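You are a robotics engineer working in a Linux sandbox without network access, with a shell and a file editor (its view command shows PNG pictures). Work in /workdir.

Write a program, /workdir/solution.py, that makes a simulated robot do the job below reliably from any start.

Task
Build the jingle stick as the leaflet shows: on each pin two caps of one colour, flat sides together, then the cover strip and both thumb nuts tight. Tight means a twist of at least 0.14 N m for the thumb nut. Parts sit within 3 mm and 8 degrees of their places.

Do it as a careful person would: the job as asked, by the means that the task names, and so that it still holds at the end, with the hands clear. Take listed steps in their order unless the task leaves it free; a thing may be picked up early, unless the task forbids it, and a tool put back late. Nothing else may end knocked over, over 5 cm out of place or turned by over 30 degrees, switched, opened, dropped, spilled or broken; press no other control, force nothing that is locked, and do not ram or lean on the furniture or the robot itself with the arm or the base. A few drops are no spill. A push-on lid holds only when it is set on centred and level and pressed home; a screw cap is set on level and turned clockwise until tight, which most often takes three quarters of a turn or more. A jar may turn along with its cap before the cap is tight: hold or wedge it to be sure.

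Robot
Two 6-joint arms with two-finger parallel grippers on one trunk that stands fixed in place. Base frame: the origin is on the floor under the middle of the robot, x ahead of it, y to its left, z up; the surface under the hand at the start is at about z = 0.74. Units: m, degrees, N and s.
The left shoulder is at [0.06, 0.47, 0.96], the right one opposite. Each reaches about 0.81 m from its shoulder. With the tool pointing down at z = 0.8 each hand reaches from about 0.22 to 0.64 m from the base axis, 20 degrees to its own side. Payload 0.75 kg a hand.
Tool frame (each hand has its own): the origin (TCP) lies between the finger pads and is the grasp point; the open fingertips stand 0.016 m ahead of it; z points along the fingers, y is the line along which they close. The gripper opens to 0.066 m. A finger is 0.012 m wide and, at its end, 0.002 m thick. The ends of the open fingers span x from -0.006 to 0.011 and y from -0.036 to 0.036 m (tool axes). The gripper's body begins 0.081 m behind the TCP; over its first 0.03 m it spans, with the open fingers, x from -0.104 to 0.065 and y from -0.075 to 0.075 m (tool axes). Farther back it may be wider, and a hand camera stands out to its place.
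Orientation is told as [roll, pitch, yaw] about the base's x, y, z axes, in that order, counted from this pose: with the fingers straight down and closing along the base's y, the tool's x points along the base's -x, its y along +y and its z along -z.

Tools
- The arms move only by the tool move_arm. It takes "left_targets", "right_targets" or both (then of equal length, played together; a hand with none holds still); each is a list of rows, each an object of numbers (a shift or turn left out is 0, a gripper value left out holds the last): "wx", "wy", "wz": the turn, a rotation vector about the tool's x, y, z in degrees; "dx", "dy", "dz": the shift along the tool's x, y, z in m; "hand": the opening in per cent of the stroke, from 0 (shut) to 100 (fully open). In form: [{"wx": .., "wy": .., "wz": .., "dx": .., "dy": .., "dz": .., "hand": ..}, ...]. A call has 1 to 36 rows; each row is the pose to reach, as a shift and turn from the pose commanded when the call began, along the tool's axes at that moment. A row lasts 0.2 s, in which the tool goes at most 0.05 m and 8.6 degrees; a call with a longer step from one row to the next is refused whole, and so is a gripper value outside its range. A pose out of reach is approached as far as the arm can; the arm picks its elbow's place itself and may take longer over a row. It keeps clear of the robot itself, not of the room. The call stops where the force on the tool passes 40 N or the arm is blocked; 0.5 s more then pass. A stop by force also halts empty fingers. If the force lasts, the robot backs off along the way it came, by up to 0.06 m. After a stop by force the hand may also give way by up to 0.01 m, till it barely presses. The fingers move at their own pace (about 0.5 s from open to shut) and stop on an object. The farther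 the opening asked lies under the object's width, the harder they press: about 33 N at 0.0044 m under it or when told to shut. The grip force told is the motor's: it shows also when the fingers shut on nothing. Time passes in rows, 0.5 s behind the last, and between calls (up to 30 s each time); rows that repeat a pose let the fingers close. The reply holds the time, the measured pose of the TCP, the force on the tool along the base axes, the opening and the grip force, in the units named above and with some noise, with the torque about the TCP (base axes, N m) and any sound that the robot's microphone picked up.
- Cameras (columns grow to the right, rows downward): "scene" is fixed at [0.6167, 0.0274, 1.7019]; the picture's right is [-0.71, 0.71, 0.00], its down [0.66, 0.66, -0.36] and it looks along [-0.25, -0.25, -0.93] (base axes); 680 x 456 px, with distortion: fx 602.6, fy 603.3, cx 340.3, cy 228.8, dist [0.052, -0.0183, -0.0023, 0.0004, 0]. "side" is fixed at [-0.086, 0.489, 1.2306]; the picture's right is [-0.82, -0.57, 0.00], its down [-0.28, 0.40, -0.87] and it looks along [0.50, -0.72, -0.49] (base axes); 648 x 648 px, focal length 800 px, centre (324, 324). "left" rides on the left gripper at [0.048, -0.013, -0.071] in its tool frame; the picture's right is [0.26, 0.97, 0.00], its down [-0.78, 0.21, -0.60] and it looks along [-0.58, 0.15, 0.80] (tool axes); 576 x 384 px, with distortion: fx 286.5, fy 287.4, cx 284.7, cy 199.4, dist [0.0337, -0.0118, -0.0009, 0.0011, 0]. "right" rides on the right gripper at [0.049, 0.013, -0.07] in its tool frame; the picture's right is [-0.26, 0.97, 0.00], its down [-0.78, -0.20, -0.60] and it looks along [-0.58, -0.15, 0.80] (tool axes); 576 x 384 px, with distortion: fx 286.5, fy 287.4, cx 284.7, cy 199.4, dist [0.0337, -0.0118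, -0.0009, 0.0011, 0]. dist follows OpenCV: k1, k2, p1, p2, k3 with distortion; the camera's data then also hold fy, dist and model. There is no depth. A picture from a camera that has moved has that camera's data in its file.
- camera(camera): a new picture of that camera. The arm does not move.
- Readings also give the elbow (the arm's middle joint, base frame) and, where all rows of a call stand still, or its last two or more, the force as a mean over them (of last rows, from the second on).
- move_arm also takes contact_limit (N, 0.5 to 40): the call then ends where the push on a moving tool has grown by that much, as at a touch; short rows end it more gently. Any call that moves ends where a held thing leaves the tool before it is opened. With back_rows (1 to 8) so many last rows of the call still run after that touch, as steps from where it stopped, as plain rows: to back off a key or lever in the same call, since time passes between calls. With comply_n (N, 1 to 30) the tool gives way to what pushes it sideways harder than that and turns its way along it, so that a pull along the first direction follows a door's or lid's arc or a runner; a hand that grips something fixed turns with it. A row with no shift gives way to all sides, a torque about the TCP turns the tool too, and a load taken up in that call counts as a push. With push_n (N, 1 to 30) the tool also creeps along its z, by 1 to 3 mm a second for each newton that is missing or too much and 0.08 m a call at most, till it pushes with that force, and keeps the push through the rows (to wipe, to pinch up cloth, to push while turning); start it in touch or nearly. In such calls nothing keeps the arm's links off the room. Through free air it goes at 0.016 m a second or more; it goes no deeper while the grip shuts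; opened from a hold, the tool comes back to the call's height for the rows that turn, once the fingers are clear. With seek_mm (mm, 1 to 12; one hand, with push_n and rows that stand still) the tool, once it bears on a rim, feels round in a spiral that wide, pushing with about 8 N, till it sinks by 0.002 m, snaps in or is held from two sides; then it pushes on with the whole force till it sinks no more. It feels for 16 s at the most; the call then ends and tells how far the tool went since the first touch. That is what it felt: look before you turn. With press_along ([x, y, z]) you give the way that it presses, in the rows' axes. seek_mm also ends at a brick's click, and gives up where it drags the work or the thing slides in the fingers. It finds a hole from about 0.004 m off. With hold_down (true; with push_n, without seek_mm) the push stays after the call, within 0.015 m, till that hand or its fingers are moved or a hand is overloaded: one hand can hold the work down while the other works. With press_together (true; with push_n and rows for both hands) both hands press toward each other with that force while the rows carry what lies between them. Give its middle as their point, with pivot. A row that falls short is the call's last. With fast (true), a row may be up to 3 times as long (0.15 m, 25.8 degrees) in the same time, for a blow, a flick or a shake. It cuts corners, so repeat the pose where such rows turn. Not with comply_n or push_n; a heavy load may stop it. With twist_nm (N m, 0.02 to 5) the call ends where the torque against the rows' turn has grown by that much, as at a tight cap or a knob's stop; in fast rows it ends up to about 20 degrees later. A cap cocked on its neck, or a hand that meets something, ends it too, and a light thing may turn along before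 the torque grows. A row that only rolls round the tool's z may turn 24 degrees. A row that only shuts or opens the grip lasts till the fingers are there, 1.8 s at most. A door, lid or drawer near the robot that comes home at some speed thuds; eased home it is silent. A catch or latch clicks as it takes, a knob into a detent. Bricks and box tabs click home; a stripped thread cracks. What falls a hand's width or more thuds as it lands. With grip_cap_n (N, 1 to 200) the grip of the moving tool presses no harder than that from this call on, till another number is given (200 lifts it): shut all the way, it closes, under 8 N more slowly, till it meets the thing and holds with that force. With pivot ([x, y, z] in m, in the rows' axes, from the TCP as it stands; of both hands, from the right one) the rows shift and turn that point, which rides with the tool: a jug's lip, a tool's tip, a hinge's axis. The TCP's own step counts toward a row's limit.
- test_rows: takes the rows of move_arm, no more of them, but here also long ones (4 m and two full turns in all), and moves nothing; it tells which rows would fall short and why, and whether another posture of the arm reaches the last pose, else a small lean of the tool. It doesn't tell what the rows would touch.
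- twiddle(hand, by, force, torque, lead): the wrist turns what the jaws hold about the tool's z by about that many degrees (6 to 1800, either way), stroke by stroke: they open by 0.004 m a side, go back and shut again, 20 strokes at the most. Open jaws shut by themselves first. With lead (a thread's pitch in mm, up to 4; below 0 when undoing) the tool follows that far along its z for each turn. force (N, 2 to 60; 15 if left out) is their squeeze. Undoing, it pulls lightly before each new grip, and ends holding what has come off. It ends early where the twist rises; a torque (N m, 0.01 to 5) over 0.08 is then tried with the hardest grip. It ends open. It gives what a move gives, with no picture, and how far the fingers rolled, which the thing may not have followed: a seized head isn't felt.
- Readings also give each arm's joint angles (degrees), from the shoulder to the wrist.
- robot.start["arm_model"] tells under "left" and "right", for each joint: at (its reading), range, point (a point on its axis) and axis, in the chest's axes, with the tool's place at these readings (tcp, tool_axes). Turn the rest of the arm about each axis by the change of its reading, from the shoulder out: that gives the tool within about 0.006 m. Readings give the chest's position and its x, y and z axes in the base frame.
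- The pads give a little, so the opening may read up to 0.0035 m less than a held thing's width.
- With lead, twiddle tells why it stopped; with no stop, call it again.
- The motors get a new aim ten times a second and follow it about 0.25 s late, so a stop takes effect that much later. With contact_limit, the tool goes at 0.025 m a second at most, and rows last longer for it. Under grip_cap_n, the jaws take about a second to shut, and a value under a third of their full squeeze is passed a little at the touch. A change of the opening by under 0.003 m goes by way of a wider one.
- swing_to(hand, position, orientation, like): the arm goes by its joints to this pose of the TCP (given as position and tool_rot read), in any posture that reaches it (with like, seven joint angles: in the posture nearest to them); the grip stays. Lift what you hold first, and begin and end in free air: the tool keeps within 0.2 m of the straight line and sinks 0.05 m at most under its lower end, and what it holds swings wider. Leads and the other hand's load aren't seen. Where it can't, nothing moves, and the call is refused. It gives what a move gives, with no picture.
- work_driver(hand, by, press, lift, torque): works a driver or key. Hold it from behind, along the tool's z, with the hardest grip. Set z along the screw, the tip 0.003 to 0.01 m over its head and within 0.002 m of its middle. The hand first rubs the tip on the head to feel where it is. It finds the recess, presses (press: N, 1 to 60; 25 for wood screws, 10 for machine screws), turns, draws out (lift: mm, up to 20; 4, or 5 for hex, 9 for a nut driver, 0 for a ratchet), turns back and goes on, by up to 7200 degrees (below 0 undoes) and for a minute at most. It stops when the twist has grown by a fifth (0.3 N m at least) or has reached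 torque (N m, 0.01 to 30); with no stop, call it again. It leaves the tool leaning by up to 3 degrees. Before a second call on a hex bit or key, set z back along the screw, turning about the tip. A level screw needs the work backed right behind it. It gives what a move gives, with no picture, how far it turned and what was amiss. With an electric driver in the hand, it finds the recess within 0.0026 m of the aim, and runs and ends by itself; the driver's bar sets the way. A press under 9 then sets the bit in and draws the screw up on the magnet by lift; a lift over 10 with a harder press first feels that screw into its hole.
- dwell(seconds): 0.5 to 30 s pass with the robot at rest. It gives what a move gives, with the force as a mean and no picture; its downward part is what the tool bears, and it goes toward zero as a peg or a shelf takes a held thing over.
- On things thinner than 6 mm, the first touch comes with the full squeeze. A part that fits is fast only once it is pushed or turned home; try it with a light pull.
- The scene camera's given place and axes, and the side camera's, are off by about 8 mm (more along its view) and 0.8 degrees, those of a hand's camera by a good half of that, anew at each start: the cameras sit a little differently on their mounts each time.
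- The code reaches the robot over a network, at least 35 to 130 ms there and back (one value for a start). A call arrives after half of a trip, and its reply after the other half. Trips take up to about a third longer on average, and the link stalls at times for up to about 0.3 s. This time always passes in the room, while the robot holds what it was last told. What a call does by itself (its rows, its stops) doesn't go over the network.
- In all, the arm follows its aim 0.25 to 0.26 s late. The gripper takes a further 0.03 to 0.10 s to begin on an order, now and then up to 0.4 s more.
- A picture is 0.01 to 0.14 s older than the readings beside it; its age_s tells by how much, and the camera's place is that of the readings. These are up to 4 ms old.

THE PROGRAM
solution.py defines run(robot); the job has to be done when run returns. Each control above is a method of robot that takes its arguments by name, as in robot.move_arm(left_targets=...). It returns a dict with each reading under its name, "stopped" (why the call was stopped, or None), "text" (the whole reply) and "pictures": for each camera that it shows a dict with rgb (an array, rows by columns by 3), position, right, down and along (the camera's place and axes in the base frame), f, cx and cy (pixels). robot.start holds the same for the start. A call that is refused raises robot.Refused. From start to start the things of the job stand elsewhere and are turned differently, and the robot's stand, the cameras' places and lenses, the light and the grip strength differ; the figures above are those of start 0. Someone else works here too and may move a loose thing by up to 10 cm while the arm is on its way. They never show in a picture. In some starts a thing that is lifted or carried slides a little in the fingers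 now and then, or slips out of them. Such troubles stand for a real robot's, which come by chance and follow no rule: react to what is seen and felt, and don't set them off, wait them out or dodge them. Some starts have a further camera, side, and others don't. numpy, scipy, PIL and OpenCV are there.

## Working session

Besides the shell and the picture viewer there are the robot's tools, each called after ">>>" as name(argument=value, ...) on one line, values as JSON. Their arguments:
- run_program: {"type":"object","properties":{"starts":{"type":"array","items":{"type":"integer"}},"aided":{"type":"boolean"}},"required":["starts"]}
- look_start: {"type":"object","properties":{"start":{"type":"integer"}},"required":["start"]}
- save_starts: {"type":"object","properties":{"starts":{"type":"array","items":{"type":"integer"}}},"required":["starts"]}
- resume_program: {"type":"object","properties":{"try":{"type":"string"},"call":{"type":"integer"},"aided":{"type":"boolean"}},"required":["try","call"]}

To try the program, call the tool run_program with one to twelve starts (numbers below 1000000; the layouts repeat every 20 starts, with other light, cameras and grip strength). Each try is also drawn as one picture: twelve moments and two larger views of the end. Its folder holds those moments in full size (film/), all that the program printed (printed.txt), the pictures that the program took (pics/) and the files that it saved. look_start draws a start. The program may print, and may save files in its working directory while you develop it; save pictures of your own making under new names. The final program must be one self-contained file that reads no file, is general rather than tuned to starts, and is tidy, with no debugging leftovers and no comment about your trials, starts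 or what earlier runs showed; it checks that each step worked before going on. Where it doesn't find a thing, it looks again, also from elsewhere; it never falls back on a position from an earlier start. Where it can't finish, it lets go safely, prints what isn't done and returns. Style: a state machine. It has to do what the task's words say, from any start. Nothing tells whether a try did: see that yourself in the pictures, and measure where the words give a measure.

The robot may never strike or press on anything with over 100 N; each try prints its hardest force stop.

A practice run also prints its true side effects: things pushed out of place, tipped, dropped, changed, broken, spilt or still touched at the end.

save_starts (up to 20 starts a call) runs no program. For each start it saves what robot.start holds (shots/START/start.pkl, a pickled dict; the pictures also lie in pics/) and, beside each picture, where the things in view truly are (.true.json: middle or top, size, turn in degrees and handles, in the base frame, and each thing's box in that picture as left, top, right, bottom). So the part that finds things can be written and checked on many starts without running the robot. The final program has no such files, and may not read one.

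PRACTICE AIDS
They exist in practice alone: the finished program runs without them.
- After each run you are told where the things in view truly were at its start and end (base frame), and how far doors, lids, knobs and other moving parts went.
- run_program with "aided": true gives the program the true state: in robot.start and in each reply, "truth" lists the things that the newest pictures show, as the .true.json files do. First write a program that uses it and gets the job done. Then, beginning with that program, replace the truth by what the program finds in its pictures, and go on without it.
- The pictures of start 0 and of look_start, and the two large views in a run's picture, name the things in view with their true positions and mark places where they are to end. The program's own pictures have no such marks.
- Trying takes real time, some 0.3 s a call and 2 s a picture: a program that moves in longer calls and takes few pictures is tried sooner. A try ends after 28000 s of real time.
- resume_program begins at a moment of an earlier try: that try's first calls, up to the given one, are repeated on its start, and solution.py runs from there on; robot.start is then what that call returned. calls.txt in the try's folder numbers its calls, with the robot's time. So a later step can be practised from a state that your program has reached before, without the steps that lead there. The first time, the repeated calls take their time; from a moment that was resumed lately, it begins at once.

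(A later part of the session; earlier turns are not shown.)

```bash
cd /workdir; cat src/30_arm.py
```

```text
# ----------------------------------------------------------------------------------------------------------------------
# The arms
# ----------------------------------------------------------------------------------------------------------------------

class Setback(Exception):
    """A step did not work; the state machine looks again and decides how to go on."""


def overhead(_):
    """A height for the empty hand that clears everything on the table."""
    return MAT_Z + 0.11


class Arm:
    """One arm: where it truly is, and moves that allow for the friction of its joints."""

    # Spread of the calibration: joint offsets, sag under the arm's weight, shift of the base, camera mount.
    SPREAD = np.r_[0.02, 0.015, 0.015, 0.05, 0.05, 0.05, 0, 0.02, 0.02, 0.02, 0.03, 0, [0.006] * 3,
                   [0.005] * 3, [0.005] * 3]
    BAND = np.radians([0.27, 0.8, 0.5, 0.1, 0.15, 0.15])
    LEAST_ELBOW, WRIST_REACH = np.radians(25), 0.6

    def __init__(self, robot, side):
        self.robot, self.side = robot, side
        self.sign = 1 if side == "left" else -1
        self.chain = Chain(robot.start, side)
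        picture = robot.start["pictures"][side]
        self.nominal_mount = read_pose(robot.start, side).inverse() @ camera_pose(picture)
        self.cast = mat_colour(picture["rgb"])
        self.calibration = np.zeros(len(self.SPREAD))
        self.q = self.chain.zero.copy()
        self.take(robot.start)
        self.aim = self.q.copy()
        self.bias = np.zeros(6)
        self.band = self.BAND.copy()
        self.way = np.zeros(6)

    def take(self, reply):
        near = np.radians(reply[self.side + "_joint angles"])[self.chain.used]
        self.q = self.chain.joints(read_pose(reply, self.side), near)[0]
        self.width = reply[self.side + "_grip_width"]
        self.squeeze = reply[self.side + "_finger_force"]
        self.force = np.array(reply[self.side + "_contact_force"], float)
        self.twist = float(reply[self.side + "_ft_torque"][2])

    # Where the hand truly is

    def true_many(self, q, calibration=None):
        c = self.calibration if calibration is None else calibration
        lever = self.chain.many(q)[2][:, 2]
        p, R, jacobian = self.chain.many(q + c[:6] + c[6:12] * lever)
        return p + c[12:15], R, jacobian

    def true_pose(self, q):
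        p, R, _ = self.true_many(q[None])
        return Pose(p[0], R[0])

    @property
    def tool(self):
        return self.true_pose(self.q)

    @property
    def mount(self):
        return self.nominal_mount.nudged(self.calibration[15:])

    def bearing(self, point):
        """The heading from the shoulder to a point."""
        return float(np.arctan2(*(point - self.chain.shoulder)[1::-1]))

    def slack(self, pose):
        """How much farther out than this the wrist could go."""
        return self.WRIST_REACH - length(pose.at([0, 0, -0.2]) - self.chain.shoulder)

    def posture(self, pose):
        """Joint angles, elbow up, that truly give the pose with room to spare; None if there are none."""
        if not 0 < self.slack(pose) < 0.4:
            return None
        bearing = self.bearing(pose.at([0, 0, -0.2]))
        guess = np.radians([0.0, 25.0, 75.0, 0.0, 80.0, 0.0])
        guess[0] = bearing * np.sign(self.chain.axes[0, 2])
        spin = wrapped(np.arctan2(-pose.R[0, 1], pose.R[1, 1]) - bearing)
        guess[5] = spin * np.sign(self.chain.axes[5, 2])
        q, reached = self.chain.joints(pose, guess, self.true_many)
        low, high = self.chain.limits.T + np.radians([[4], [-4]])
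        fits = (q > low).all() and (q < high).all() and q[2] > self.LEAST_ELBOW and q[4] > np.radians(15)
        return q if reached and fits else None

    # Moving

    def aim_for(self, q, goal, aim):
        """The command that takes joints resting at q to goal: beyond the goal by the friction's dead band."""
        moving = np.abs(goal - q) > np.radians([0.02, 0.02, 0.03, 0.06, 0.05, 0.08])
        way = np.where(moving, np.sign(goal - q), 0)
        return np.where(moving, goal + self.bias + way * self.band, aim), way

    def follow(self, path, grip=None):
        """Takes the joints through a list of angles, a row or a few for each."""
        while path:
            start = last = self.chain.pose(self.aim)
            q, aim, way, rows = self.q, self.aim, np.zeros(6), []
            while path and len(rows) < 32:
                goal, path = path[0], path[1:]
                aim, step = self.aim_for(q, goal, aim)
                q, way = np.where(step != 0, goal, q), np.where(step != 0, step, way)
                pose = self.chain.pose(aim)
                parts = int(max(length(pose.p - last.p) / 0.048, length(turn_of(last.R.T @ pose.R)) / 0.147)) + 1
                rows += [self.row(start.inverse() @ last.toward(pose, (k + 1) / parts), grip) for k in range(parts)]
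                last = pose
            stopped = self.send(rows)
            if stopped:
                raise Setback(stopped)
            self.aim = aim
            self.learn(way)

    def learn(self, way):
        """Corrects the friction model by where the joints that were driven came to rest."""
        miss = np.clip(self.aim - self.q - self.bias - way * self.band, -0.02, 0.02) * np.abs(way)
        reversed_ = way * self.way < 0
        self.band = np.clip(self.band + 0.12 * reversed_ * way * miss, 0.4 * self.BAND, 1.8 * self.BAND)
        self.bias += 0.8 * miss
        self.way = np.where(way != 0, way, self.way)

    @staticmethod
    def row(step, grip):
        row = dict(zip(("dx", "dy", "dz", "wx", "wy", "wz"), np.r_[step.p, np.degrees(turn_of(step.R))].tolist()))
        if grip is not None:
            row["hand"] = float(np.clip(100 * grip / STROKE, 0, 100))
        return row

    def send(self, rows, **options):
        """Plays rows, and tells why they were stopped if they were."""
        try:
            reply = self.robot.move_arm(**{self.side + "_targets": rows}, **options)
        except self.robot.Refused as refusal:
            raise Setback(f"a move was refused: {refusal}") from refusal
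        self.take(reply)
        if reply["stopped"]:
            self.aim, self.way = self.q + self.bias, np.zeros(6)
        return reply["stopped"]

    def line(self, pose, step=0.01, grip=None):
        """Goes straight to a true pose, by step metres a row."""
        start, q, path = self.tool, self.q, []
        rows = int(max(length(pose.p - start.p) / step, length(turn_of(start.R.T @ pose.R)) / min(12 * step, 0.11))) + 1
        for k in range(rows):
            q, reached = self.chain.joints(start.toward(pose, (k + 1) / rows), q, self.true_many)
            if not reached:
                raise Setback("a move is out of reach")
            path.append(q)
        self.follow(path, grip)

    def lift(self, height, grip=None):
        self.follow(self.riser(self.q, self.tool.p[2] + height, 0.006)[1:], grip)

    def settle(self, pose, within=0.5 * MM, height=1.0 * MM, angle=0.012, tries=6):
        """Creeps up on a true pose until it is met, and tells whether it is."""
        for attempt in range(tries + 1):
            now = self.tool
            miss = pose.p - now.p
            if length(miss[:2]) < within and abs(miss[2]) < height and length(turn_of(pose.R @ now.R.T)) < angle:
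                return True
            if attempt < tries:
                self.line(pose, 0.004)
        return False

    def swing_path(self, start, goal):
        """A path by the joints, in steps that a row can take."""
        p, R, _ = self.chain.many(np.linspace(start, goal, 13))
        shift = np.linalg.norm(np.diff(p, axis=0), axis=1).max() * 12
        spin = max(length(turn_of(a.T @ b)) for a, b in zip(R, R[1:])) * 12
        return list(np.linspace(start, goal, int(max(shift / 0.036, spin / 0.12)) + 2)[1:])

    def at_height(self, q, z):
        """The joint angles that put the tool straight above or below where q does."""
        pose = self.true_pose(q)
        moved, reached = self.chain.joints(pose.shifted(UP * (z - pose.p[2])), q, self.true_many)
        return moved if reached else q

    def riser(self, q, z, step=0.015):
        """The joint angles on the way straight up to the height z."""
        path, start = [q], self.true_pose(q).p[2]
        for height in np.linspace(start, z, int(np.ceil(max(z - start, 0) / step)) + 1)[1:]:
            path.append(self.at_height(path[-1], height))
        return path

    def travel(self, pose, floor, grip=None):
        """Goes to a true pose through free air; floor gives the least height for each tool pose on the way."""
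        goal = self.posture(pose)
        if goal is None:
            raise Setback("a place is out of reach")
        here = self.tool
        if length((pose.p - here.p)[:2]) < 0.015 and length(turn_of(here.R.T @ pose.R)) < 0.15:
            return self.line(pose, 0.012, grip)
        swing = [self.q] + self.swing_path(self.q, goal)
        heights = ndimage.maximum_filter1d([floor(self.true_pose(q)) for q in swing], 3)
        heights = np.maximum(heights, np.linspace(here.p[2], pose.p[2], len(swing)))
        over = [self.at_height(q, z) for q, z in zip(swing[1:-1], heights[1:-1])]
        self.follow(self.riser(self.q, heights[0])[1:] + over + self.riser(goal, heights[-1])[::-1], grip)

    def roll(self, angle, pace, **options):
        """Turns the hand about its own axis, clockwise as seen from the wrist, by pace radians a row."""
        turns = np.linspace(0, np.degrees(angle), int(np.ceil(abs(angle) / pace)) + 1)[1:]
        stopped = self.send([{"wz": float(degrees)} for degrees in turns], **options)
        if not stopped:
            self.aim[5] -= angle
        return stopped

    def grip(self, width):
        """Opens or shuts the fingers with the arm at rest."""
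        self.send([self.row(Pose(np.zeros(3)), width)])

    # Looking

    def look(self):
        return View(self.robot.camera(camera=self.side)["pictures"][self.side], self.cast, self)

    def look_pose(self, target, yaw, tilt, distance):
        """The tool pose from which a point shows in the free part of the picture, ahead of the fingertips."""
        R = tool_attitude(yaw, tilt)
        spot = self.mount.p + distance * unit([-0.3, 0.05 * self.sign, 1.0])
        return Pose(target - R @ spot, R)

    def park(self):
        place = self.chain.shoulder + [0.29, 0.0, 0.0]
        place[1:] = 0.5 * self.sign, TABLE_Z + 0.27
        if length(self.tool.p - place) > 0.03:
            self.travel(Pose(place, HAND_DOWN), overhead)
```

```bash
cd /workdir; cat src/35_fit.py src/40_calib.py
```

```text
# ----------------------------------------------------------------------------------------------------------------------
# Measuring a part: its outline is laid onto the edges in the pictures
# ----------------------------------------------------------------------------------------------------------------------

class Outline:
    """Points of a part's edges, in its own axes, with the picture whose values fall off across them."""

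    def __init__(self, points, along, inside, score, rough=0.0, least=0.35):
        self.points, self.along, self.inside = points, along, inside
        self.score, self.least, self.hidden = score, least, False
        self.rough = np.broadcast_to(rough, len(points))


def circle(radius, centre, count):
    """Points of a level circle and its directions there."""
    angles = np.arange(count) * 2 * np.pi / count
    out = np.column_stack([np.cos(angles), np.sin(angles), np.zeros(count)])
    return centre + radius * out, np.cross(UP, out)


def disc_edge(radius, centre, count, score, least=0.35):
    points, along = circle(radius, centre, count)
    return Outline(points, along, np.tile(centre, (count, 1)), score, least=least)


def round_edge(pose, view, rings, count, score):
    """The silhouette of a round part made of rings (radius, height, roughness)."""
    circles = [circle(radius, UP * z, count) for radius, z, _ in rings]
    points, along = (np.concatenate(part) for part in zip(*circles))
    keep = cv2.convexHull(view.pixels(pose.at(points)).astype(np.float32), returnPoints=False)[:, 0]
    rough = np.repeat([ring[2] for ring in rings], count)
    return Outline(points[keep], along[keep], points[keep] * [0, 0, 1], score, rough[keep])


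def slab_edge(pose, view, sides, height, score, pitch=0.004):
    """The silhouette of a slab along sides ((x, y), (x, y)) that run anticlockwise round it."""
    points, along = [], []
    for a, b in np.array(sides):
        count = int(length(b - a) / pitch) + 2
        points.append(np.linspace(a, b, count))
        along.append(np.tile(unit(b - a), (count, 1)))
    points, along = (np.pad(np.concatenate(part), ((0, 0), (0, 1))) for part in (points, along))
    outward = np.cross(along, UP)
    eye = pose.local(view.pose.p)
    facing = ((eye - points) * outward).sum(1) > 0
    points[:, 2] = np.where(facing == (eye[2] > 0), 0.0, height)
    return Outline(points, along, points - 0.003 * outward, score)


def mirrored(*sides):
    """Sides on the -y flank of a slab, and their twins on the other flank."""
    return list(sides) + [((b[0], -b[1]), (a[0], -a[1])) for a, b in sides]


def cap_outlines(colour):
    """A cap's z axis points out of its flat side."""
    def outlines(pose, view):
        rings = [(0.0152, -CAP_HEIGHT / 2, 0.6 * MM), (0.0133, 0.0018, 0.2 * MM)]
        return [round_edge(pose, view, rings, 63, view.score(colour)),
                disc_edge(CAP_HOLE, UP * 0.0028, 20, -strength(view, colour), 0.15)]
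    return outlines


def nut_outlines(pose, view):
    rings = [(NUT_RADIUS, s * NUT_HEIGHT / 2, 0.15 * MM) for s in (1, -1)]
    eye = unit(pose.local(view.pose.p))
    hole = disc_edge(NUT_HOLE, UP * np.sign(eye[2]) * NUT_HEIGHT / 2, 16, None, 0.2)
    hole.hidden = abs(eye[2]) < 0.45
    return [round_edge(pose, view, rings, 40, view.score("brass")), hole]


def strip_outlines(pose, view):
    (x, y), top = STRIP_HALF, STRIP_HEIGHT * (pose.local(view.pose.p)[2] > 0)
    sides = mirrored(((0.003 - x, -y), (x - 0.003, -y))) + [((s * x, -s * 0.008), (s * x, s * 0.008)) for s in (1, -1)]
    holes = [(at, STUD_HOLE) for at in STUD_X] + [(at, PIN_HOLE) for at in PIN_X.values()]
    return [slab_edge(pose, view, sides, STRIP_HEIGHT, view.score("wood") - view.score("mat"), 0.006),
            *(disc_edge(radius, np.array([at, 0, top]), 12, None, 0.2) for at, radius in holes)]


def paddle_outlines(bare):
    """The paddle's x axis runs from the middle of the pins to the handle. bare names the dots that no cap covers."""
    def outlines(pose, view):
        head = mirrored(((-0.114, -HEAD_HALF), (0.118, -HEAD_HALF))) + [((HEAD_END, 0.009), (HEAD_END, -0.009))]
        handle = mirrored(((0.14, -0.0123), (0.222, -0.0145)), ((0.2335, -0.0125), (0.2385, -0.0065)))
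        neck = np.column_stack([np.full(8, NECK), np.linspace(-0.009, 0.009, 8), np.full(8, PADDLE_TOP)])
        red = view.score("red")
        found = [slab_edge(pose, view, head, PADDLE_TOP, (view.score("wood") - view.score("mat")) / 1.5),
                 slab_edge(pose, view, handle, PADDLE_TOP, red),
                 Outline(neck, np.tile([0.0, 1.0, 0.0], (8, 1)), neck + [0.003, 0, 0], red)]
        return found + [disc_edge(DOT_RADIUS, np.array([PIN_X[colour], 0, PADDLE_TOP]), 20, view.score(colour))
                        for colour in bare]
    return outlines


class Fit:
    """A part's pose as fitted to pictures, with how well each of its outlines was met."""

    def __init__(self, outlines, guess, views, spread, search=0.004, frames=None):
        """spread: how far guess may be off, in its shifts and turns. frames: per view, the frame that guess is in."""
        self.pose = guess
        frames = frames or [Pose(np.zeros(3))] * len(views)
        blurs = len(outlines(frames[0] @ guess, views[0]))
        x, spread = np.zeros(6 + blurs), np.r_[spread, np.full(blurs, 0.45)]
        for reach in [search] + [r for r in (0.008, 0.004, 0.002, 0.0012, 0.001) if r < search or r == 0.001]:
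            edges = [self.edges(outlines, frame, view, reach) for frame, view in zip(frames, views)]

            def misses(x):
                pose = guess.nudged(x[:6])
                return [((view.pixels((frame @ pose).at(e["points"])) - e["edge"]) * e["normal"]).sum(1)
                        + x[6:][e["part"]] for frame, view, e in zip(frames, views, edges)]

            def residuals(x):
                return np.concatenate([(m / e["noise"])[e["found"]] for m, e in zip(misses(x), edges)])

            x, covariance = solve(residuals, x, spread, 3)
            self.pose = guess.nudged(x[:6])
        self.error = np.sqrt(np.diag(covariance))[:6]
        self.cost = float(np.sum((x / np.maximum(spread, 1e-9)) ** 2))
        self.met, self.shown = [], []
        for miss, e in zip(misses(x), edges):
            ratio = np.where(e["found"], np.abs(miss) / e["noise"], 3.0)
            self.cost += float(np.sum(np.minimum(ratio, 3.0)[e["shown"]] ** 2))
            self.met.append(np.bincount(e["part"], (ratio < 2.5) & e["shown"]))
            self.shown.append(np.bincount(e["part"], e["shown"]))
            e["miss"] = miss
        self.sightings = edges

    def edges(self, outlines, frame, view, reach):
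        pose = frame @ self.pose
        parts = []
        for index, outline in enumerate(outlines(pose, view)):
            points = pose.at(outline.points)
            scale = view.lens.f[0] / np.maximum(view.pose.local(points)[:, 2], 0.05)
            uv, normal = view.normals(points, outline.along @ pose.R.T, pose.at(outline.inside))
            shown = view.sees(points) & (not outline.hidden)
            pixels = float(np.clip(reach * np.median(scale[shown] if shown.any() else scale), 1.5, 30))
            offset, found = view.edges(uv, normal, outline.score, pixels, outline.least)
            noise = np.hypot(np.hypot(0.4, outline.rough * scale), (reach > 0.001) * pixels / 6)
            parts.append(dict(points=outline.points, edge=uv + normal * offset[:, None], normal=normal, noise=noise,
                              found=found & shown, shown=shown, part=np.full(len(uv), index)))
        return {key: np.concatenate([part[key] for part in parts]) for key in parts[0]}

    def support(self, part=None):
        """The share of an outline's visible points (or of all) that lie on an edge, in the view where it is least."""
        pick = slice(None) if part is None else slice(part, part + 1)
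        return min(met[pick].sum() / max(shown[pick].sum(), 8) for met, shown in zip(self.met, self.shown))

    def weakest(self):
        """The support of the worst outline that shows well."""
        met, shown = np.sum(self.met, 0), np.sum(self.shown, 0)
        return float(np.min(met[shown >= 12] / shown[shown >= 12], initial=1.0))


# ----------------------------------------------------------------------------------------------------------------------
# Calibration: the readings are off by degrees, so each arm is measured against marks that its camera sees
# ----------------------------------------------------------------------------------------------------------------------

def strength(view, colour):
    """How strongly coloured the pixels are; it dips where a cap has its hole."""
    return {"red": view.u, "green": -view.u, "blue": view.v - view.u, "yellow": view.u - view.v}[colour]


def footprint(view, outline, z):
    """Middle, length and breadth of an outline laid onto the level z."""
    points = view.on_level(cv2.convexHull(outline)[:, 0], z)
    middle, sides, _ = cv2.minAreaRect((points[:, :2] / MM).astype(np.float32))
    return np.r_[np.array(middle) * MM, z], max(sides) * MM, min(sides) * MM


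def on_work_surface(view, outline):
    """Whether a patch lies amid mat or wood, unlike the prints on the leaflet."""
    ground = np.maximum(view.score("mat") * (view.u < 0.045), view.score("wood"))
    return all(view.around(outline, ground, gap).mean() > 0.4 for gap in (4.0, 8.0))


def hole_in(view, colour, outline, radius):
    """The pixel place of the round pale spot of that radius (pixels) near the middle of a patch, or None."""
    x, y, w, h = cv2.boundingRect(outline)
    patch = strength(view, colour)[y:y + h, x:x + w]
    dip = cv2.GaussianBlur(patch, (0, 0), 1.3 * radius) - cv2.GaussianBlur(patch, (0, 0), 0.55 * radius)
    rows, columns = np.mgrid[:h, :w]
    dip[np.hypot(columns / w - 0.5, rows / h - 0.5) > 0.22] = 0
    row, column = np.unravel_index(dip.argmax(), dip.shape)
    distance = np.hypot(columns - column, rows - row)
    ring = (distance > 1.6 * radius) & (distance < 2.2 * radius)
    if dip.max() < 0.04 or ring.sum() < 8:
        return None
    paleness = np.exp(-patch)
    low, high = np.median(paleness[ring]), paleness[row, column]
    weight = ramp(paleness, low + 0.35 * (high - low), low + 0.65 * (high - low) + 1e-6) * (distance < 2 * radius)
    if weight[ring].mean() > 0.04 or not 0.35 < weight.sum() / (np.pi * radius ** 2) < 1.7:
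        return None
    return np.array([x, y]) + np.array([(weight * columns).sum(), (weight * rows).sum()]) / weight.sum()


def dot_centre(outline):
    """The middle of a round dot whose outline the pin may notch, or None."""
    hull = cv2.convexHull(outline)
    depth = np.array([cv2.pointPolygonTest(hull, (float(x), float(y)), True) for x, y in outline[:, 0]])
    smooth = outline[depth < 0.8]
    if len(smooth) < max(12, 0.45 * len(outline)):
        return None
    centre, axes, _ = cv2.fitEllipse(smooth)
    return np.array(centre) if abs(cv2.contourArea(hull) / (np.pi * axes[0] * axes[1] / 4) - 1) < 0.08 else None


def strip_holes(view):
    """The pixel places of small dark spots in wood."""
    level = view.level
    filled = cv2.morphologyEx(level, cv2.MORPH_CLOSE, cv2.getStructuringElement(cv2.MORPH_ELLIPSE, (23, 23)))
    darkness = (filled - level) * view.free
    labels, _ = ndimage.label(darkness > 0.4)
    for index, box in enumerate(ndimage.find_objects(labels)):
        rows, columns = (slice(max(s.start - 2, 0), s.stop + 2) for s in box)
        part = labels[rows, columns] == index + 1
        if not 6 <= part.sum() <= 450:
            continue
        shade = 1 - np.exp(-darkness[rows, columns]) * 1.0
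        weight = ramp(shade, 0.4 * shade[part].max(), 0.65 * shade[part].max()) * ndimage.binary_dilation(part)
        y, x = ndimage.center_of_mass(weight)
        uv = np.array([columns.start + x, rows.start + y])
        radius = np.sqrt(weight.sum() / np.pi)
        if max(part.shape) - 4 > 3.2 * radius + 1:
            continue
        ring = (uv + (1.4 * radius + 2.5) * np.array([heading(a)[:2] for a in np.arange(0, 6.2, 0.4)]))[None]
        u, v = sample(view.u, ring), sample(view.v, ring)
        if sample(view.free, ring).min() > 0.99 and u.min() > 0.08 and u.max() < 0.6 and (u + v).min() > -0.06:
            yield uv, radius


def find_marks(view):
    """Well defined points in a picture: (kind, pixel place, likely height, its spread)."""
    marks = []
    cap_z, dot_z, strip_z = MAT_Z + PEDESTAL + CAP_HEIGHT / 2, MAT_Z + PADDLE_TOP, MAT_Z + PEDESTAL + STRIP_HEIGHT
    for colour in COLOURS:
        for outline, _ in view.blobs(colour):
            middle, long, broad = footprint(view, outline, cap_z)
            if length(middle - view.pose.p) > 0.5 or view.around(outline, view.free, 2.0).min() < 0.99:
                continue
            if 0.026 < broad and long < 0.046 and on_work_surface(view, outline):
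                uv = hole_in(view, colour, outline, CAP_HOLE * view.scale(middle))
                if uv is not None:
                    marks.append((colour + " cap", uv, cap_z, 0.003))
            elif 0.0115 < broad and long < 0.0195 and view.around(outline, view.score("wood")).mean() > 0.6:
                uv = dot_centre(outline)
                if uv is not None:
                    marks.append((colour + " dot", uv, dot_z, 0.0002))
    for uv, radius in strip_holes(view):
        point = view.on_level(uv, strip_z)
        if length(point - view.pose.p) < 0.4 and 0.0015 < radius / view.scale(point) < 0.0045:
            marks.append(("strip hole", uv, strip_z, 0.0003))
    return marks


def finger_sightings(arm, views):
    """Edge points of the open fingers, which stand still in all of a hand's pictures, and their normals."""
    view = views[-1]
    darkness = -np.mean([v.bright for v in views], axis=0)
    darkness = ramp(darkness, -85, -50) + darkness / 150
    points, along, inside = finger_edges(view.width)
    offset, eye = arm.calibration[15:].copy(), view.pose
    for reach in (30, 20, 10, 5, 3):
        view.pose = arm.nominal_mount.nudged(offset)
        uv, normal = view.normals(points, along, inside)
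        t = np.arange(-reach, reach + 0.1, 0.5)
        profile = sample(darkness.astype(np.float32), uv[:, None] + normal[:, None] * t[:, None])
        if reach <= 5:
            profile = sample(-np.mean([v.bright for v in views], axis=0) / 60, uv[:, None] + normal[:, None] * t[:, None])
        fall = profile[:, :-2] - profile[:, 2:]
        near = np.abs(t[1:-1] - t[1:-1][fall.argmax(1)][:, None]) < 2
        weight = np.maximum(fall - 0.5 * fall.max(1, keepdims=True), 0) * near + 1e-9
        edge = uv + normal * (weight @ t[1:-1] / weight.sum(1))[:, None]
        good = (fall.max(1) > 0.08) & (edge > 3).all(1) & (edge < np.array(darkness.shape[::-1]) - 4).all(1)

        def residuals(x):
            seen = view.lens.pixels(arm.nominal_mount.nudged(x).local(points))
            return ((seen - edge) * normal).sum(1)[good] / max(0.5, reach / 6)

        offset = solve(residuals, offset, arm.SPREAD[15:])[0]
    view.pose = eye
    arm.calibration[15:] = offset
    return points[good], edge[good], normal[good]


def gather_marks(views, tolerance):
    """Groups the sightings of one and the same mark: (place, height, spread, [(view, pixel place)])."""
    groups = []
    for view in views:
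        for kind, uv, z, spread in view.marks:
            if kind == "strip hole" and tolerance > 0.015:
                continue
            point = view.on_level(uv, z)
            same = [g for g in groups if g["kind"] == kind and length(np.median(g["points"], 0) - point) < tolerance]
            if not same:
                same = [dict(kind=kind, z=z, spread=spread, points=[], seen=[])]
                groups += same
            same[0]["points"].append(point)
            same[0]["seen"].append((view, uv))
    return [g for g in groups if len({id(view) for view, _ in g["seen"]}) >= 2]


def calibrate(arms, views):
    """Adjusts the arms' calibrations and the marks' places together. Gives the marks and each arm's misses (pixels)."""
    arms = [arm for arm in arms if any(view.arm is arm for view in views)]
    own = [[view for view in views if view.arm is arm] for arm in arms]
    fingers = [finger_sightings(arm, mine) for arm, mine in zip(arms, own)]
    size, groups, misses = len(Arm.SPREAD), [], {}
    for tolerance, noise in ((0.07, 6.0), (0.03, 1.5), (0.008, 0.5)):
        for view in views:
            view.refresh()
            view.marks = view.marks if tolerance == 0.03 else find_marks(view)
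        groups = gather_marks(views, tolerance)
        if not groups:
            break
        places = np.array([np.r_[np.median(g["points"], 0)[:2], g["z"]] for g in groups])
        seen = [[(mine.index(view), k, *uv) for k, g in enumerate(groups) for view, uv in g["seen"] if view in mine]
                for mine in own]
        seen = [np.array(rows, float).reshape(-1, 4) for rows in seen]
        cameras = {}

        def pixel_misses(x, n):
            arm, c, rows = arms[n], x[n * size:(n + 1) * size], seen[n]
            key = n, c.tobytes()
            if key not in cameras:
                p, R, _ = arm.true_many(np.array([view.q for view in own[n]]), c)
                mount = arm.nominal_mount.nudged(c[15:])
                points, edge, normal = fingers[n]
                beside = ((own[n][0].lens.pixels(mount.local(points)) - edge) * normal).sum(1)
                cameras[key] = p + R @ mount.p, R @ mount.R, beside
            p, R, beside = cameras[key]
            index = rows[:, 0].astype(int)
            points = x[len(arms) * size:].reshape(-1, 3)[rows[:, 1].astype(int)]
            return own[n][0].lens.pixels(np.einsum("nij,ni->nj", R[index], points - p[index])) - rows[:, 2:], beside

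        def residuals(x):
            parts = [pixel_misses(x, n) for n in range(len(arms))]
            return np.concatenate([np.r_[marks.ravel() / noise, beside / 0.8] for marks, beside in parts])

        start = np.concatenate([arm.calibration for arm in arms] + [places.ravel()])
        centre = np.r_[np.zeros(len(arms) * size), places.ravel()]
        sigma = np.concatenate([Arm.SPREAD] * len(arms) + [[0.05, 0.05, g["spread"]] for g in groups])
        x = solve(residuals, start, sigma, 5, centre)[0]
        for n, arm in enumerate(arms):
            arm.calibration = x[n * size:(n + 1) * size].copy()
            misses[arm.side] = np.linalg.norm(pixel_misses(x, n)[0], axis=1)
        for g, place in zip(groups, x[len(arms) * size:].reshape(-1, 3)):
            g["place"] = place
    for view in views:
        view.refresh()
    return groups, misses
```

```bash
cd /workdir; cat src/50_world.py
```

```text
# ----------------------------------------------------------------------------------------------------------------------
# What lies where
# ----------------------------------------------------------------------------------------------------------------------

FLIP = Pose(np.zeros(3), turn([np.pi, 0.0, 0.0]))


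def spun(angle):
    return Pose(np.zeros(3), yawed(angle))


def upright(pose):
    """The pose of a round part, told with its z axis up."""
    return pose if pose.R[2, 2] >= 0 else pose @ FLIP


def levelled(pose):
    axis = pose.R[:, 2] * np.sign(pose.R[2, 2])
    return Pose(pose.p, turn(unit(np.cross(axis, UP)) * pose.lean) @ pose.R)


class Part:
    """A loose part. While it is lost, its pose is where it was last known to be."""

    WIDTHS = {"cap": 0.0305, "nut": 0.0196, "strip": 0.021, "paddle": 0.0405}

    def __init__(self, kind, colour=None):
        self.kind, self.colour = kind, colour
        self.round = kind in ("cap", "nut")
        self.width = self.WIDTHS[kind]
        self.opening = self.width + 0.018
        self.pose, self.lost, self.seat, self.offset = None, True, None, None

    def __str__(self):
        return f"{self.colour} cap" if self.colour else self.kind

    @property
    def flat_up(self):
        return self.pose.R[2, 2] > 0

    def hull(self, pose, margin=0.0):
        """Points on the rims of the part, top and bottom."""
        if self.round:
            radius, height = (CAP_RIM, CAP_HEIGHT) if self.kind == "cap" else (NUT_RADIUS, NUT_HEIGHT)
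            rims = [circle(radius + margin, s * UP * (height / 2 + margin), 16)[0] for s in (1, -1)]
            return pose.at(np.concatenate(rims))
        if self.kind == "strip":
            (end, half), start, top = STRIP_HALF, -STRIP_HALF[0], STRIP_HEIGHT
        else:
            start, end, half, top = HEAD_END, HANDLE_END, HEAD_HALF, PADDLE_TOP
        return pose.at([[x, s * (half + margin), z] for x in np.linspace(start - margin, end + margin, 16)
                        for s in (1, -1) for z in (-margin, top + margin)])

    def columns(self, pose):
        """Upright cylinders (x, y, radius, top) that hold the part."""
        if self.round:
            radius = CAP_RIM if self.kind == "cap" else NUT_RADIUS + 0.001
            return np.array([[*pose.p[:2], radius, self.hull(pose)[:, 2].max()]])
        if self.kind == "strip":
            posts = [(x, STRIP_HALF[1], STRIP_HEIGHT) for x in np.linspace(-0.114, 0.114, 30)]
        else:
            posts = [(x, HEAD_HALF, PADDLE_TOP) for x in np.linspace(-0.108, 0.11, 20)]
            posts += [(x, 0.0145, PADDLE_TOP) for x in np.linspace(0.12, 0.226, 12)]
            posts += [(x, 0.0012, PIN_TOP) for x in PIN_X.values()]
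            posts += [(x, radius, top) for x in STUD_X for radius, top in ((0.008, POST_TOP), (0.002, STUD_TOP))]
        posts = np.array(posts)
        tops = pose.at(posts * [1, 0, 1])
        return np.column_stack([tops[:, :2], posts[:, 1], tops[:, 2]])


class Seat:
    """A place on the paddle, and the part that sits there."""

    def __init__(self, name, kind, x, z, colour=None, flat_up=True):
        self.name, self.kind, self.colour, self.flat_up = name, kind, colour, flat_up
        self.place = np.array([x, 0.0, z])
        self.part, self.tight = None, False


def leaflet_steps():
    def cap(colour, lower):
        name = f"the {'lower' if lower else 'upper'} {colour} cap"
        return Seat(name, "cap", PIN_X[colour], PADDLE_TOP + CAP_HEIGHT * (0.5 if lower else 1.5), colour, lower)

    caps = [cap("blue", True), cap("blue", False)] + [cap(c, lower) for lower in (True, False) for c in COLOURS[1:]]
    nuts = [Seat(f"the thumb nut at the {end}", "nut", x, NUT_HOME + NUT_TRAVEL)
            for end, x in zip(("head", "handle"), STUD_X)]
    return caps + [Seat("the cover strip", "strip", 0.0, POST_TOP)] + nuts


def find_board(views):
    """The pose of the mat's middle, x pointing away from the robot, or None."""
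    pitch = 0.004
    xs, ys = np.meshgrid(np.arange(0.1, 0.72, pitch), np.arange(-0.8, 0.8, pitch), indexing="ij")
    ground = np.stack([xs, ys, np.full_like(xs, MAT_Z)], -1)
    grey, count = np.zeros(xs.shape), np.zeros(xs.shape)
    for view in views:
        uv = view.pixels(ground)
        shown = sample(view.free, uv) * (view.pose.local(ground)[..., 2] > 0.05) * (xs > PLATFORM_X)
        grey += shown * sample((2 * view.score("mat") * ramp(view.bright, 35, 55) - 1).astype(np.float32), uv)
        count += shown
    votes = (grey / np.maximum(count, 1)).astype(np.float32)
    size = tuple(int(round(2 * half / pitch)) for half in BOARD_HALF[::-1])
    best = None
    for degrees in np.arange(-15, 15.1, 0.75):
        warp = cv2.getRotationMatrix2D((xs.shape[1] / 2, xs.shape[0] / 2), degrees, 1.0)
        inner = cv2.boxFilter(cv2.warpAffine(votes, warp, xs.shape[::-1]), -1, size, borderType=cv2.BORDER_CONSTANT)
        _, value, _, at = cv2.minMaxLoc(inner)
        if best is None or value > best[0]:
            best = value, degrees, cv2.invertAffineTransform(warp) @ [at[0] - 0.5, at[1] - 0.5, 1]
    value, degrees, (column, row) = best
    return Pose([0.1 + row * pitch, -0.8 + column * pitch, MAT_Z], yawed(-np.radians(degrees))) if value > 0.2 else None


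def glimpses(view, part):
    """Places where a patch in the picture may be a round part like this one."""
    low, high = (0.017, 0.052) if part.kind == "cap" else (0.0075, 0.036)
    for outline, _ in view.blobs(part.colour or "brass"):
        middle, long, broad = footprint(view, outline, MAT_Z + 0.007)
        if low < broad and 1.5 * low < long < high and length(middle - view.pose.p) < 0.6:
            if view.around(outline, view.free, 1.0).mean() > 0.7 and on_work_surface(view, outline):
                yield middle


def paddle_guesses(view):
    """Poses that would put the paddle's handle or two of its dots where the picture shows such patches."""
    for outline, _ in view.blobs("red"):
        points = view.on_level(cv2.convexHull(outline)[:, 0], MAT_Z + 0.008)
        centre, sides, degrees = cv2.minAreaRect((points[:, :2] / MM).astype(np.float32))
        if 95 < max(sides) < 140 and 20 < min(sides) < 50:
            for yaw in np.radians(degrees + 90 * (sides[1] > sides[0]) + np.array([0, 180])):
                yield Pose(np.r_[np.array(centre) * MM, MAT_Z] - heading(yaw) * (NECK + HANDLE_END) / 2, yawed(yaw))
    dots = [(PIN_X[kind[:-4]], view.on_level(uv, z)) for kind, uv, z, _ in find_marks(view) if kind.endswith(" dot")]
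    for (x, a), (next_x, b) in zip(dots, dots[1:]):
        if next_x > x and abs(length(b - a) - (next_x - x)) < 0.005:
            yaw = np.arctan2(*(b - a)[1::-1])
            yield Pose(a - heading(yaw) * x - UP * PADDLE_TOP, yawed(yaw))


def strip_guesses(view):
    """Poses that would put two neighbouring holes of the strip where the picture shows dark spots."""
    spots = [view.on_level(uv, MAT_Z + PEDESTAL + STRIP_HEIGHT) for uv, _ in strip_holes(view)]
    pairs = [(a, b) for i, a in enumerate(spots) for b in spots[:i] if 0.037 < length(b - a) < 0.05]
    for a, b in sorted(pairs, key=lambda pair: length(pair[0] - view.pose.p))[:3]:
        yaw = np.arctan2(*(b - a)[1::-1])
        for x in (-0.087, -0.044, 0.0, 0.044, 0.087):
            yield Pose((a + b) / 2 - heading(yaw) * x - UP * STRIP_HEIGHT, yawed(yaw))


def showing(views, points, count):
    """The views that show most of the points, the nearest first."""
    scores = [view.sees(points).mean() ** 3 / length(view.pose.p - points.mean(0)) for view in views]
    return [views[i] for i in np.argsort(scores)[::-1][:count] if views[i].sees(points).mean() > 0.45]


def hand_points(width):
    """Points on the fingers and on the gripper's body, in tool axes."""
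    points = []
    for d in (0, 4, 8, 13, 19, 27, 37, 50):
        for x in np.linspace(-2 - 0.36 * d, 8.5 + 0.21 * d, 3):
            points += [[x, s * (width / MM / 2 + y), 16 - d] for y in (0, 2.3 + 0.42 * d) for s in (1, -1)]
    points += [[x, y, z] for x in (-104, -20, 65) for y in (-75, 0, 75) for z in (-81, -150)]
    points += [[x, y, -60] for x in (35, 72) for y in (-35, 35)]
    return np.array(points) * MM


class Bench:
    """What is known of the things on the table, and the room that they leave."""

    def __init__(self):
        self.paddle, self.strip = Part("paddle"), Part("strip")
        self.loose = [Part("cap", colour) for colour in COLOURS for _ in range(2)]
        self.loose += [self.strip, Part("nut"), Part("nut")]
        self.seats = leaflet_steps()
        self.board, self.fixtures = None, []

    # Seats

    def seat_pose(self, seat):
        return self.paddle.pose @ Pose(seat.place)

    def sits(self, seat, pose):
        """Whether a part with this pose is in the seat."""
        miss = self.seat_pose(seat).local(pose.p)
        if seat.kind == "strip":
            ends = self.seat_pose(seat).local(pose.at([[x, 0, 0] for x in STUD_X]))
            return np.abs(np.abs(ends) - [STUD_X[1], 0, 0]).max() < 0.0035
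        right_way_up = seat.kind == "nut" or (pose.R[2, 2] > 0) == seat.flat_up
        return right_way_up and length(miss[:2]) < 0.0032 and abs(miss[2]) < 0.003 and pose.lean < 0.14

    def fill(self, seat, part, pose):
        seat.part, part.seat, part.lost = part, seat, False
        part.pose, part.offset = pose, self.paddle.pose.inverse() @ pose

    @staticmethod
    def empty(seat):
        seat.part.seat, seat.part.lost = None, True
        seat.part, seat.tight = None, False

    def put(self, part, pose):
        """Notes where a part is; what sits on the paddle goes along with it."""
        part.pose, part.lost = pose, False
        if part is self.paddle:
            for seat in self.seats:
                if seat.part:
                    seat.part.pose = pose @ seat.part.offset

    # Finding and measuring

    def outlines(self, part):
        if part is self.paddle:
            return paddle_outlines([s.colour for s in self.seats if s.kind == "cap" and s.flat_up and not s.part])
        return {"nut": nut_outlines, "strip": strip_outlines, "cap": cap_outlines(part.colour)}[part.kind]

    def fit_round(self, part, place, views):
        """The best fit of a round part near a place, trying each way that it may lie."""
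        def best_of(axes, spread):
            return min((Fit(self.outlines(part), Pose(place, frame_along(axis)), views, spread, 0.005) for axis in axes),
                       key=lambda fit: fit.cost)

        best = best_of([UP, -UP] if part.kind == "cap" else [UP], (0.006, 0.006, 0.006, 0.05, 0.05, 0))
        if best.support() < 0.85 or best.pose.lean > 0.1:
            leans = (0.6, 1.57) if part.kind == "nut" else (0.4, 2.74)
            axes = [turn(lean * heading(a)) @ UP for lean in leans for a in np.arange(0, 6.2, np.pi / 3)]
            other = best_of(axes, (0.006, 0.006, 0.006, 0.3, 0.3, 0.3))
            best = other if other.cost < 0.8 * best.cost else best
        return best

    def fit_long(self, part, guess, views, search):
        """The fit of the strip or the paddle; it is taken to lie level unless that fits badly."""
        height = 0.0005 if part is self.paddle else 0.004
        level = levelled(Pose(np.r_[guess.p[:2], MAT_Z] if part is self.paddle else guess.p, guess.R))
        best = Fit(self.outlines(part), level, views, (search, search, height, 0.002, 0.002, 0.1), search)
        if best.support() < 0.75:
            other = Fit(self.outlines(part), guess, views, (search, search, 0.006, 0.1, 0.05, 0.1), search)
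            best = other if other.cost < 0.7 * best.cost else best
        return best

    def note_fit(self, part, fit):
        askew = fit.pose.lean > (0.1 if part.round else 0.02)
        self.put(part, fit.pose if askew else levelled(fit.pose))

    def identify(self, part, views):
        """Finds a part in the views, apart from the others of its kind, and tells whether it did."""
        fits = []
        if part.round:
            taken = [other.pose.p for other in self.loose if other is not part and not other.lost and other.round
                     and (other.colour or "yellow") == (part.colour or "yellow")]
            for place in [place for view in views for place in glimpses(view, part)]:
                if all(length((place - other)[:2]) > 0.016 for other in taken):
                    chosen = showing(views, part.hull(Pose(place), 0.003), 3)
                    taken.append(place)
                    fits += [self.fit_round(part, place, chosen)] if chosen else []
        else:
            for view in views:
                for guess in strip_guesses(view) if part is self.strip else paddle_guesses(view):
                    chosen = showing(views, guess.at([[x, 0, 0] for x in np.linspace(-0.12, 0.12, 13)]), 2)
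                    if chosen and not any(length(fit.pose.p - guess.p) < 0.01 for fit in fits):
                        fits.append(self.fit_long(part, guess, chosen, 0.012))
        best = max(fits, key=lambda fit: fit.support(), default=None)
        if best and best.support() > 0.55:
            self.note_fit(part, best)
            note("found", part, part.pose.p, part.pose.R[:, 2], np.degrees(part.pose.yaw), best.support())
        return not part.lost

    def measure(self, part, views):
        """Brings a part's pose up to date from views of where it is thought to be."""
        if part is self.paddle:
            for view in views:
                for seat in self.seats:
                    if seat.part:
                        view.hide(seat.part.hull(seat.part.pose, 0.002))
        if part.round:
            fit = self.fit_round(part, part.pose.p, views)
        else:
            fit = self.fit_long(part, part.pose, views, 0.006)
        note("measure", part, fit.pose.p, "moved", (fit.pose.p - part.pose.p) / MM, np.degrees(fit.pose.yaw - part.pose.yaw) * (not part.round), "lean", np.degrees(fit.pose.lean), fit.met[-1], fit.shown[-1], fit.error[:2] / MM)
        if fit.support() < 0.55 or fit.weakest() < 0.25:
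            part.lost = True
            raise Setback(f"the {part} is not where it was")
        self.note_fit(part, fit)

    def note_pedestals(self):
        """The caps and the strip are served on pedestals, which stay when they are gone."""
        for part in self.loose:
            if not part.lost and part.kind == "cap":
                self.fixtures.append([*part.pose.p[:2], 0.014, MAT_Z + PEDESTAL])
        if not self.strip.lost:
            self.fixtures += [[*self.strip.pose.at([x, y, 0])[:2], 0.008, MAT_Z + PEDESTAL]
                              for x in (-0.087, 0.087) for y in (-0.016, 0.0, 0.016)]

    # Room

    def columns(self, spare=None):
        """Upright cylinders that hold everything but the part spare and what sits on it."""
        parts = [part for part in [self.paddle] + self.loose
                 if not part.lost and part is not spare and not (part.seat and spare is self.paddle)]
        return np.concatenate([np.reshape(self.fixtures, (-1, 4))] + [part.columns(part.pose) for part in parts])

    def surroundings(self, part, pose):
        """The columns round a part that lies at pose: those no higher than its underside, and the others."""
        columns = self.columns(part)
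        low = columns[:, 3] < part.hull(pose)[:, 2].min() + 0.0025
        return columns[low], columns[~low]

    def inside_board(self, points):
        """How far within the board's edges the points are."""
        return (BOARD_HALF - np.abs(self.board.local(points)[:, :2])).min(1)

    def ground(self, points):
        return np.where(self.inside_board(points) > -0.004, MAT_Z, TABLE_Z)

    def headroom(self, points, columns, margin):
        """How high the points stay over the ground, and over the columns that come within margin of them."""
        beside = np.linalg.norm(points[:, None, :2] - columns[:, :2], axis=2) < columns[:, 2] + margin
        tops = np.where(beside, columns[:, 3], 0.0).max(1, initial=0.0)
        return float((points[:, 2] - np.maximum(tops, self.ground(points))).min())

    @staticmethod
    def clearance(points, columns):
        """How far the points stay from the columns and from the robot's platform."""
        apart = np.linalg.norm(points[:, None, :2] - columns[:, :2], axis=2) - columns[:, 2]
        platform = np.maximum(points[:, 0] - PLATFORM_X, points[:, 2] - PLATFORM_TOP).min() - 0.012
        return float(np.maximum(apart, points[:, 2:] - columns[:, 3]).min(initial=platform))

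    def elbow_room(self, points):
        """How far the points stay from the room behind and beside the board in which the leaflet and other things stand."""
        x, y, z = self.board.local(points).T
        return min(np.maximum.reduce([0.17 + 0.5 * z - x, np.abs(y) - 0.32, z - 0.28]).min(),
                   np.maximum.reduce([0.05 - x, 0.38 - np.abs(y), z - 0.045]).min())
```

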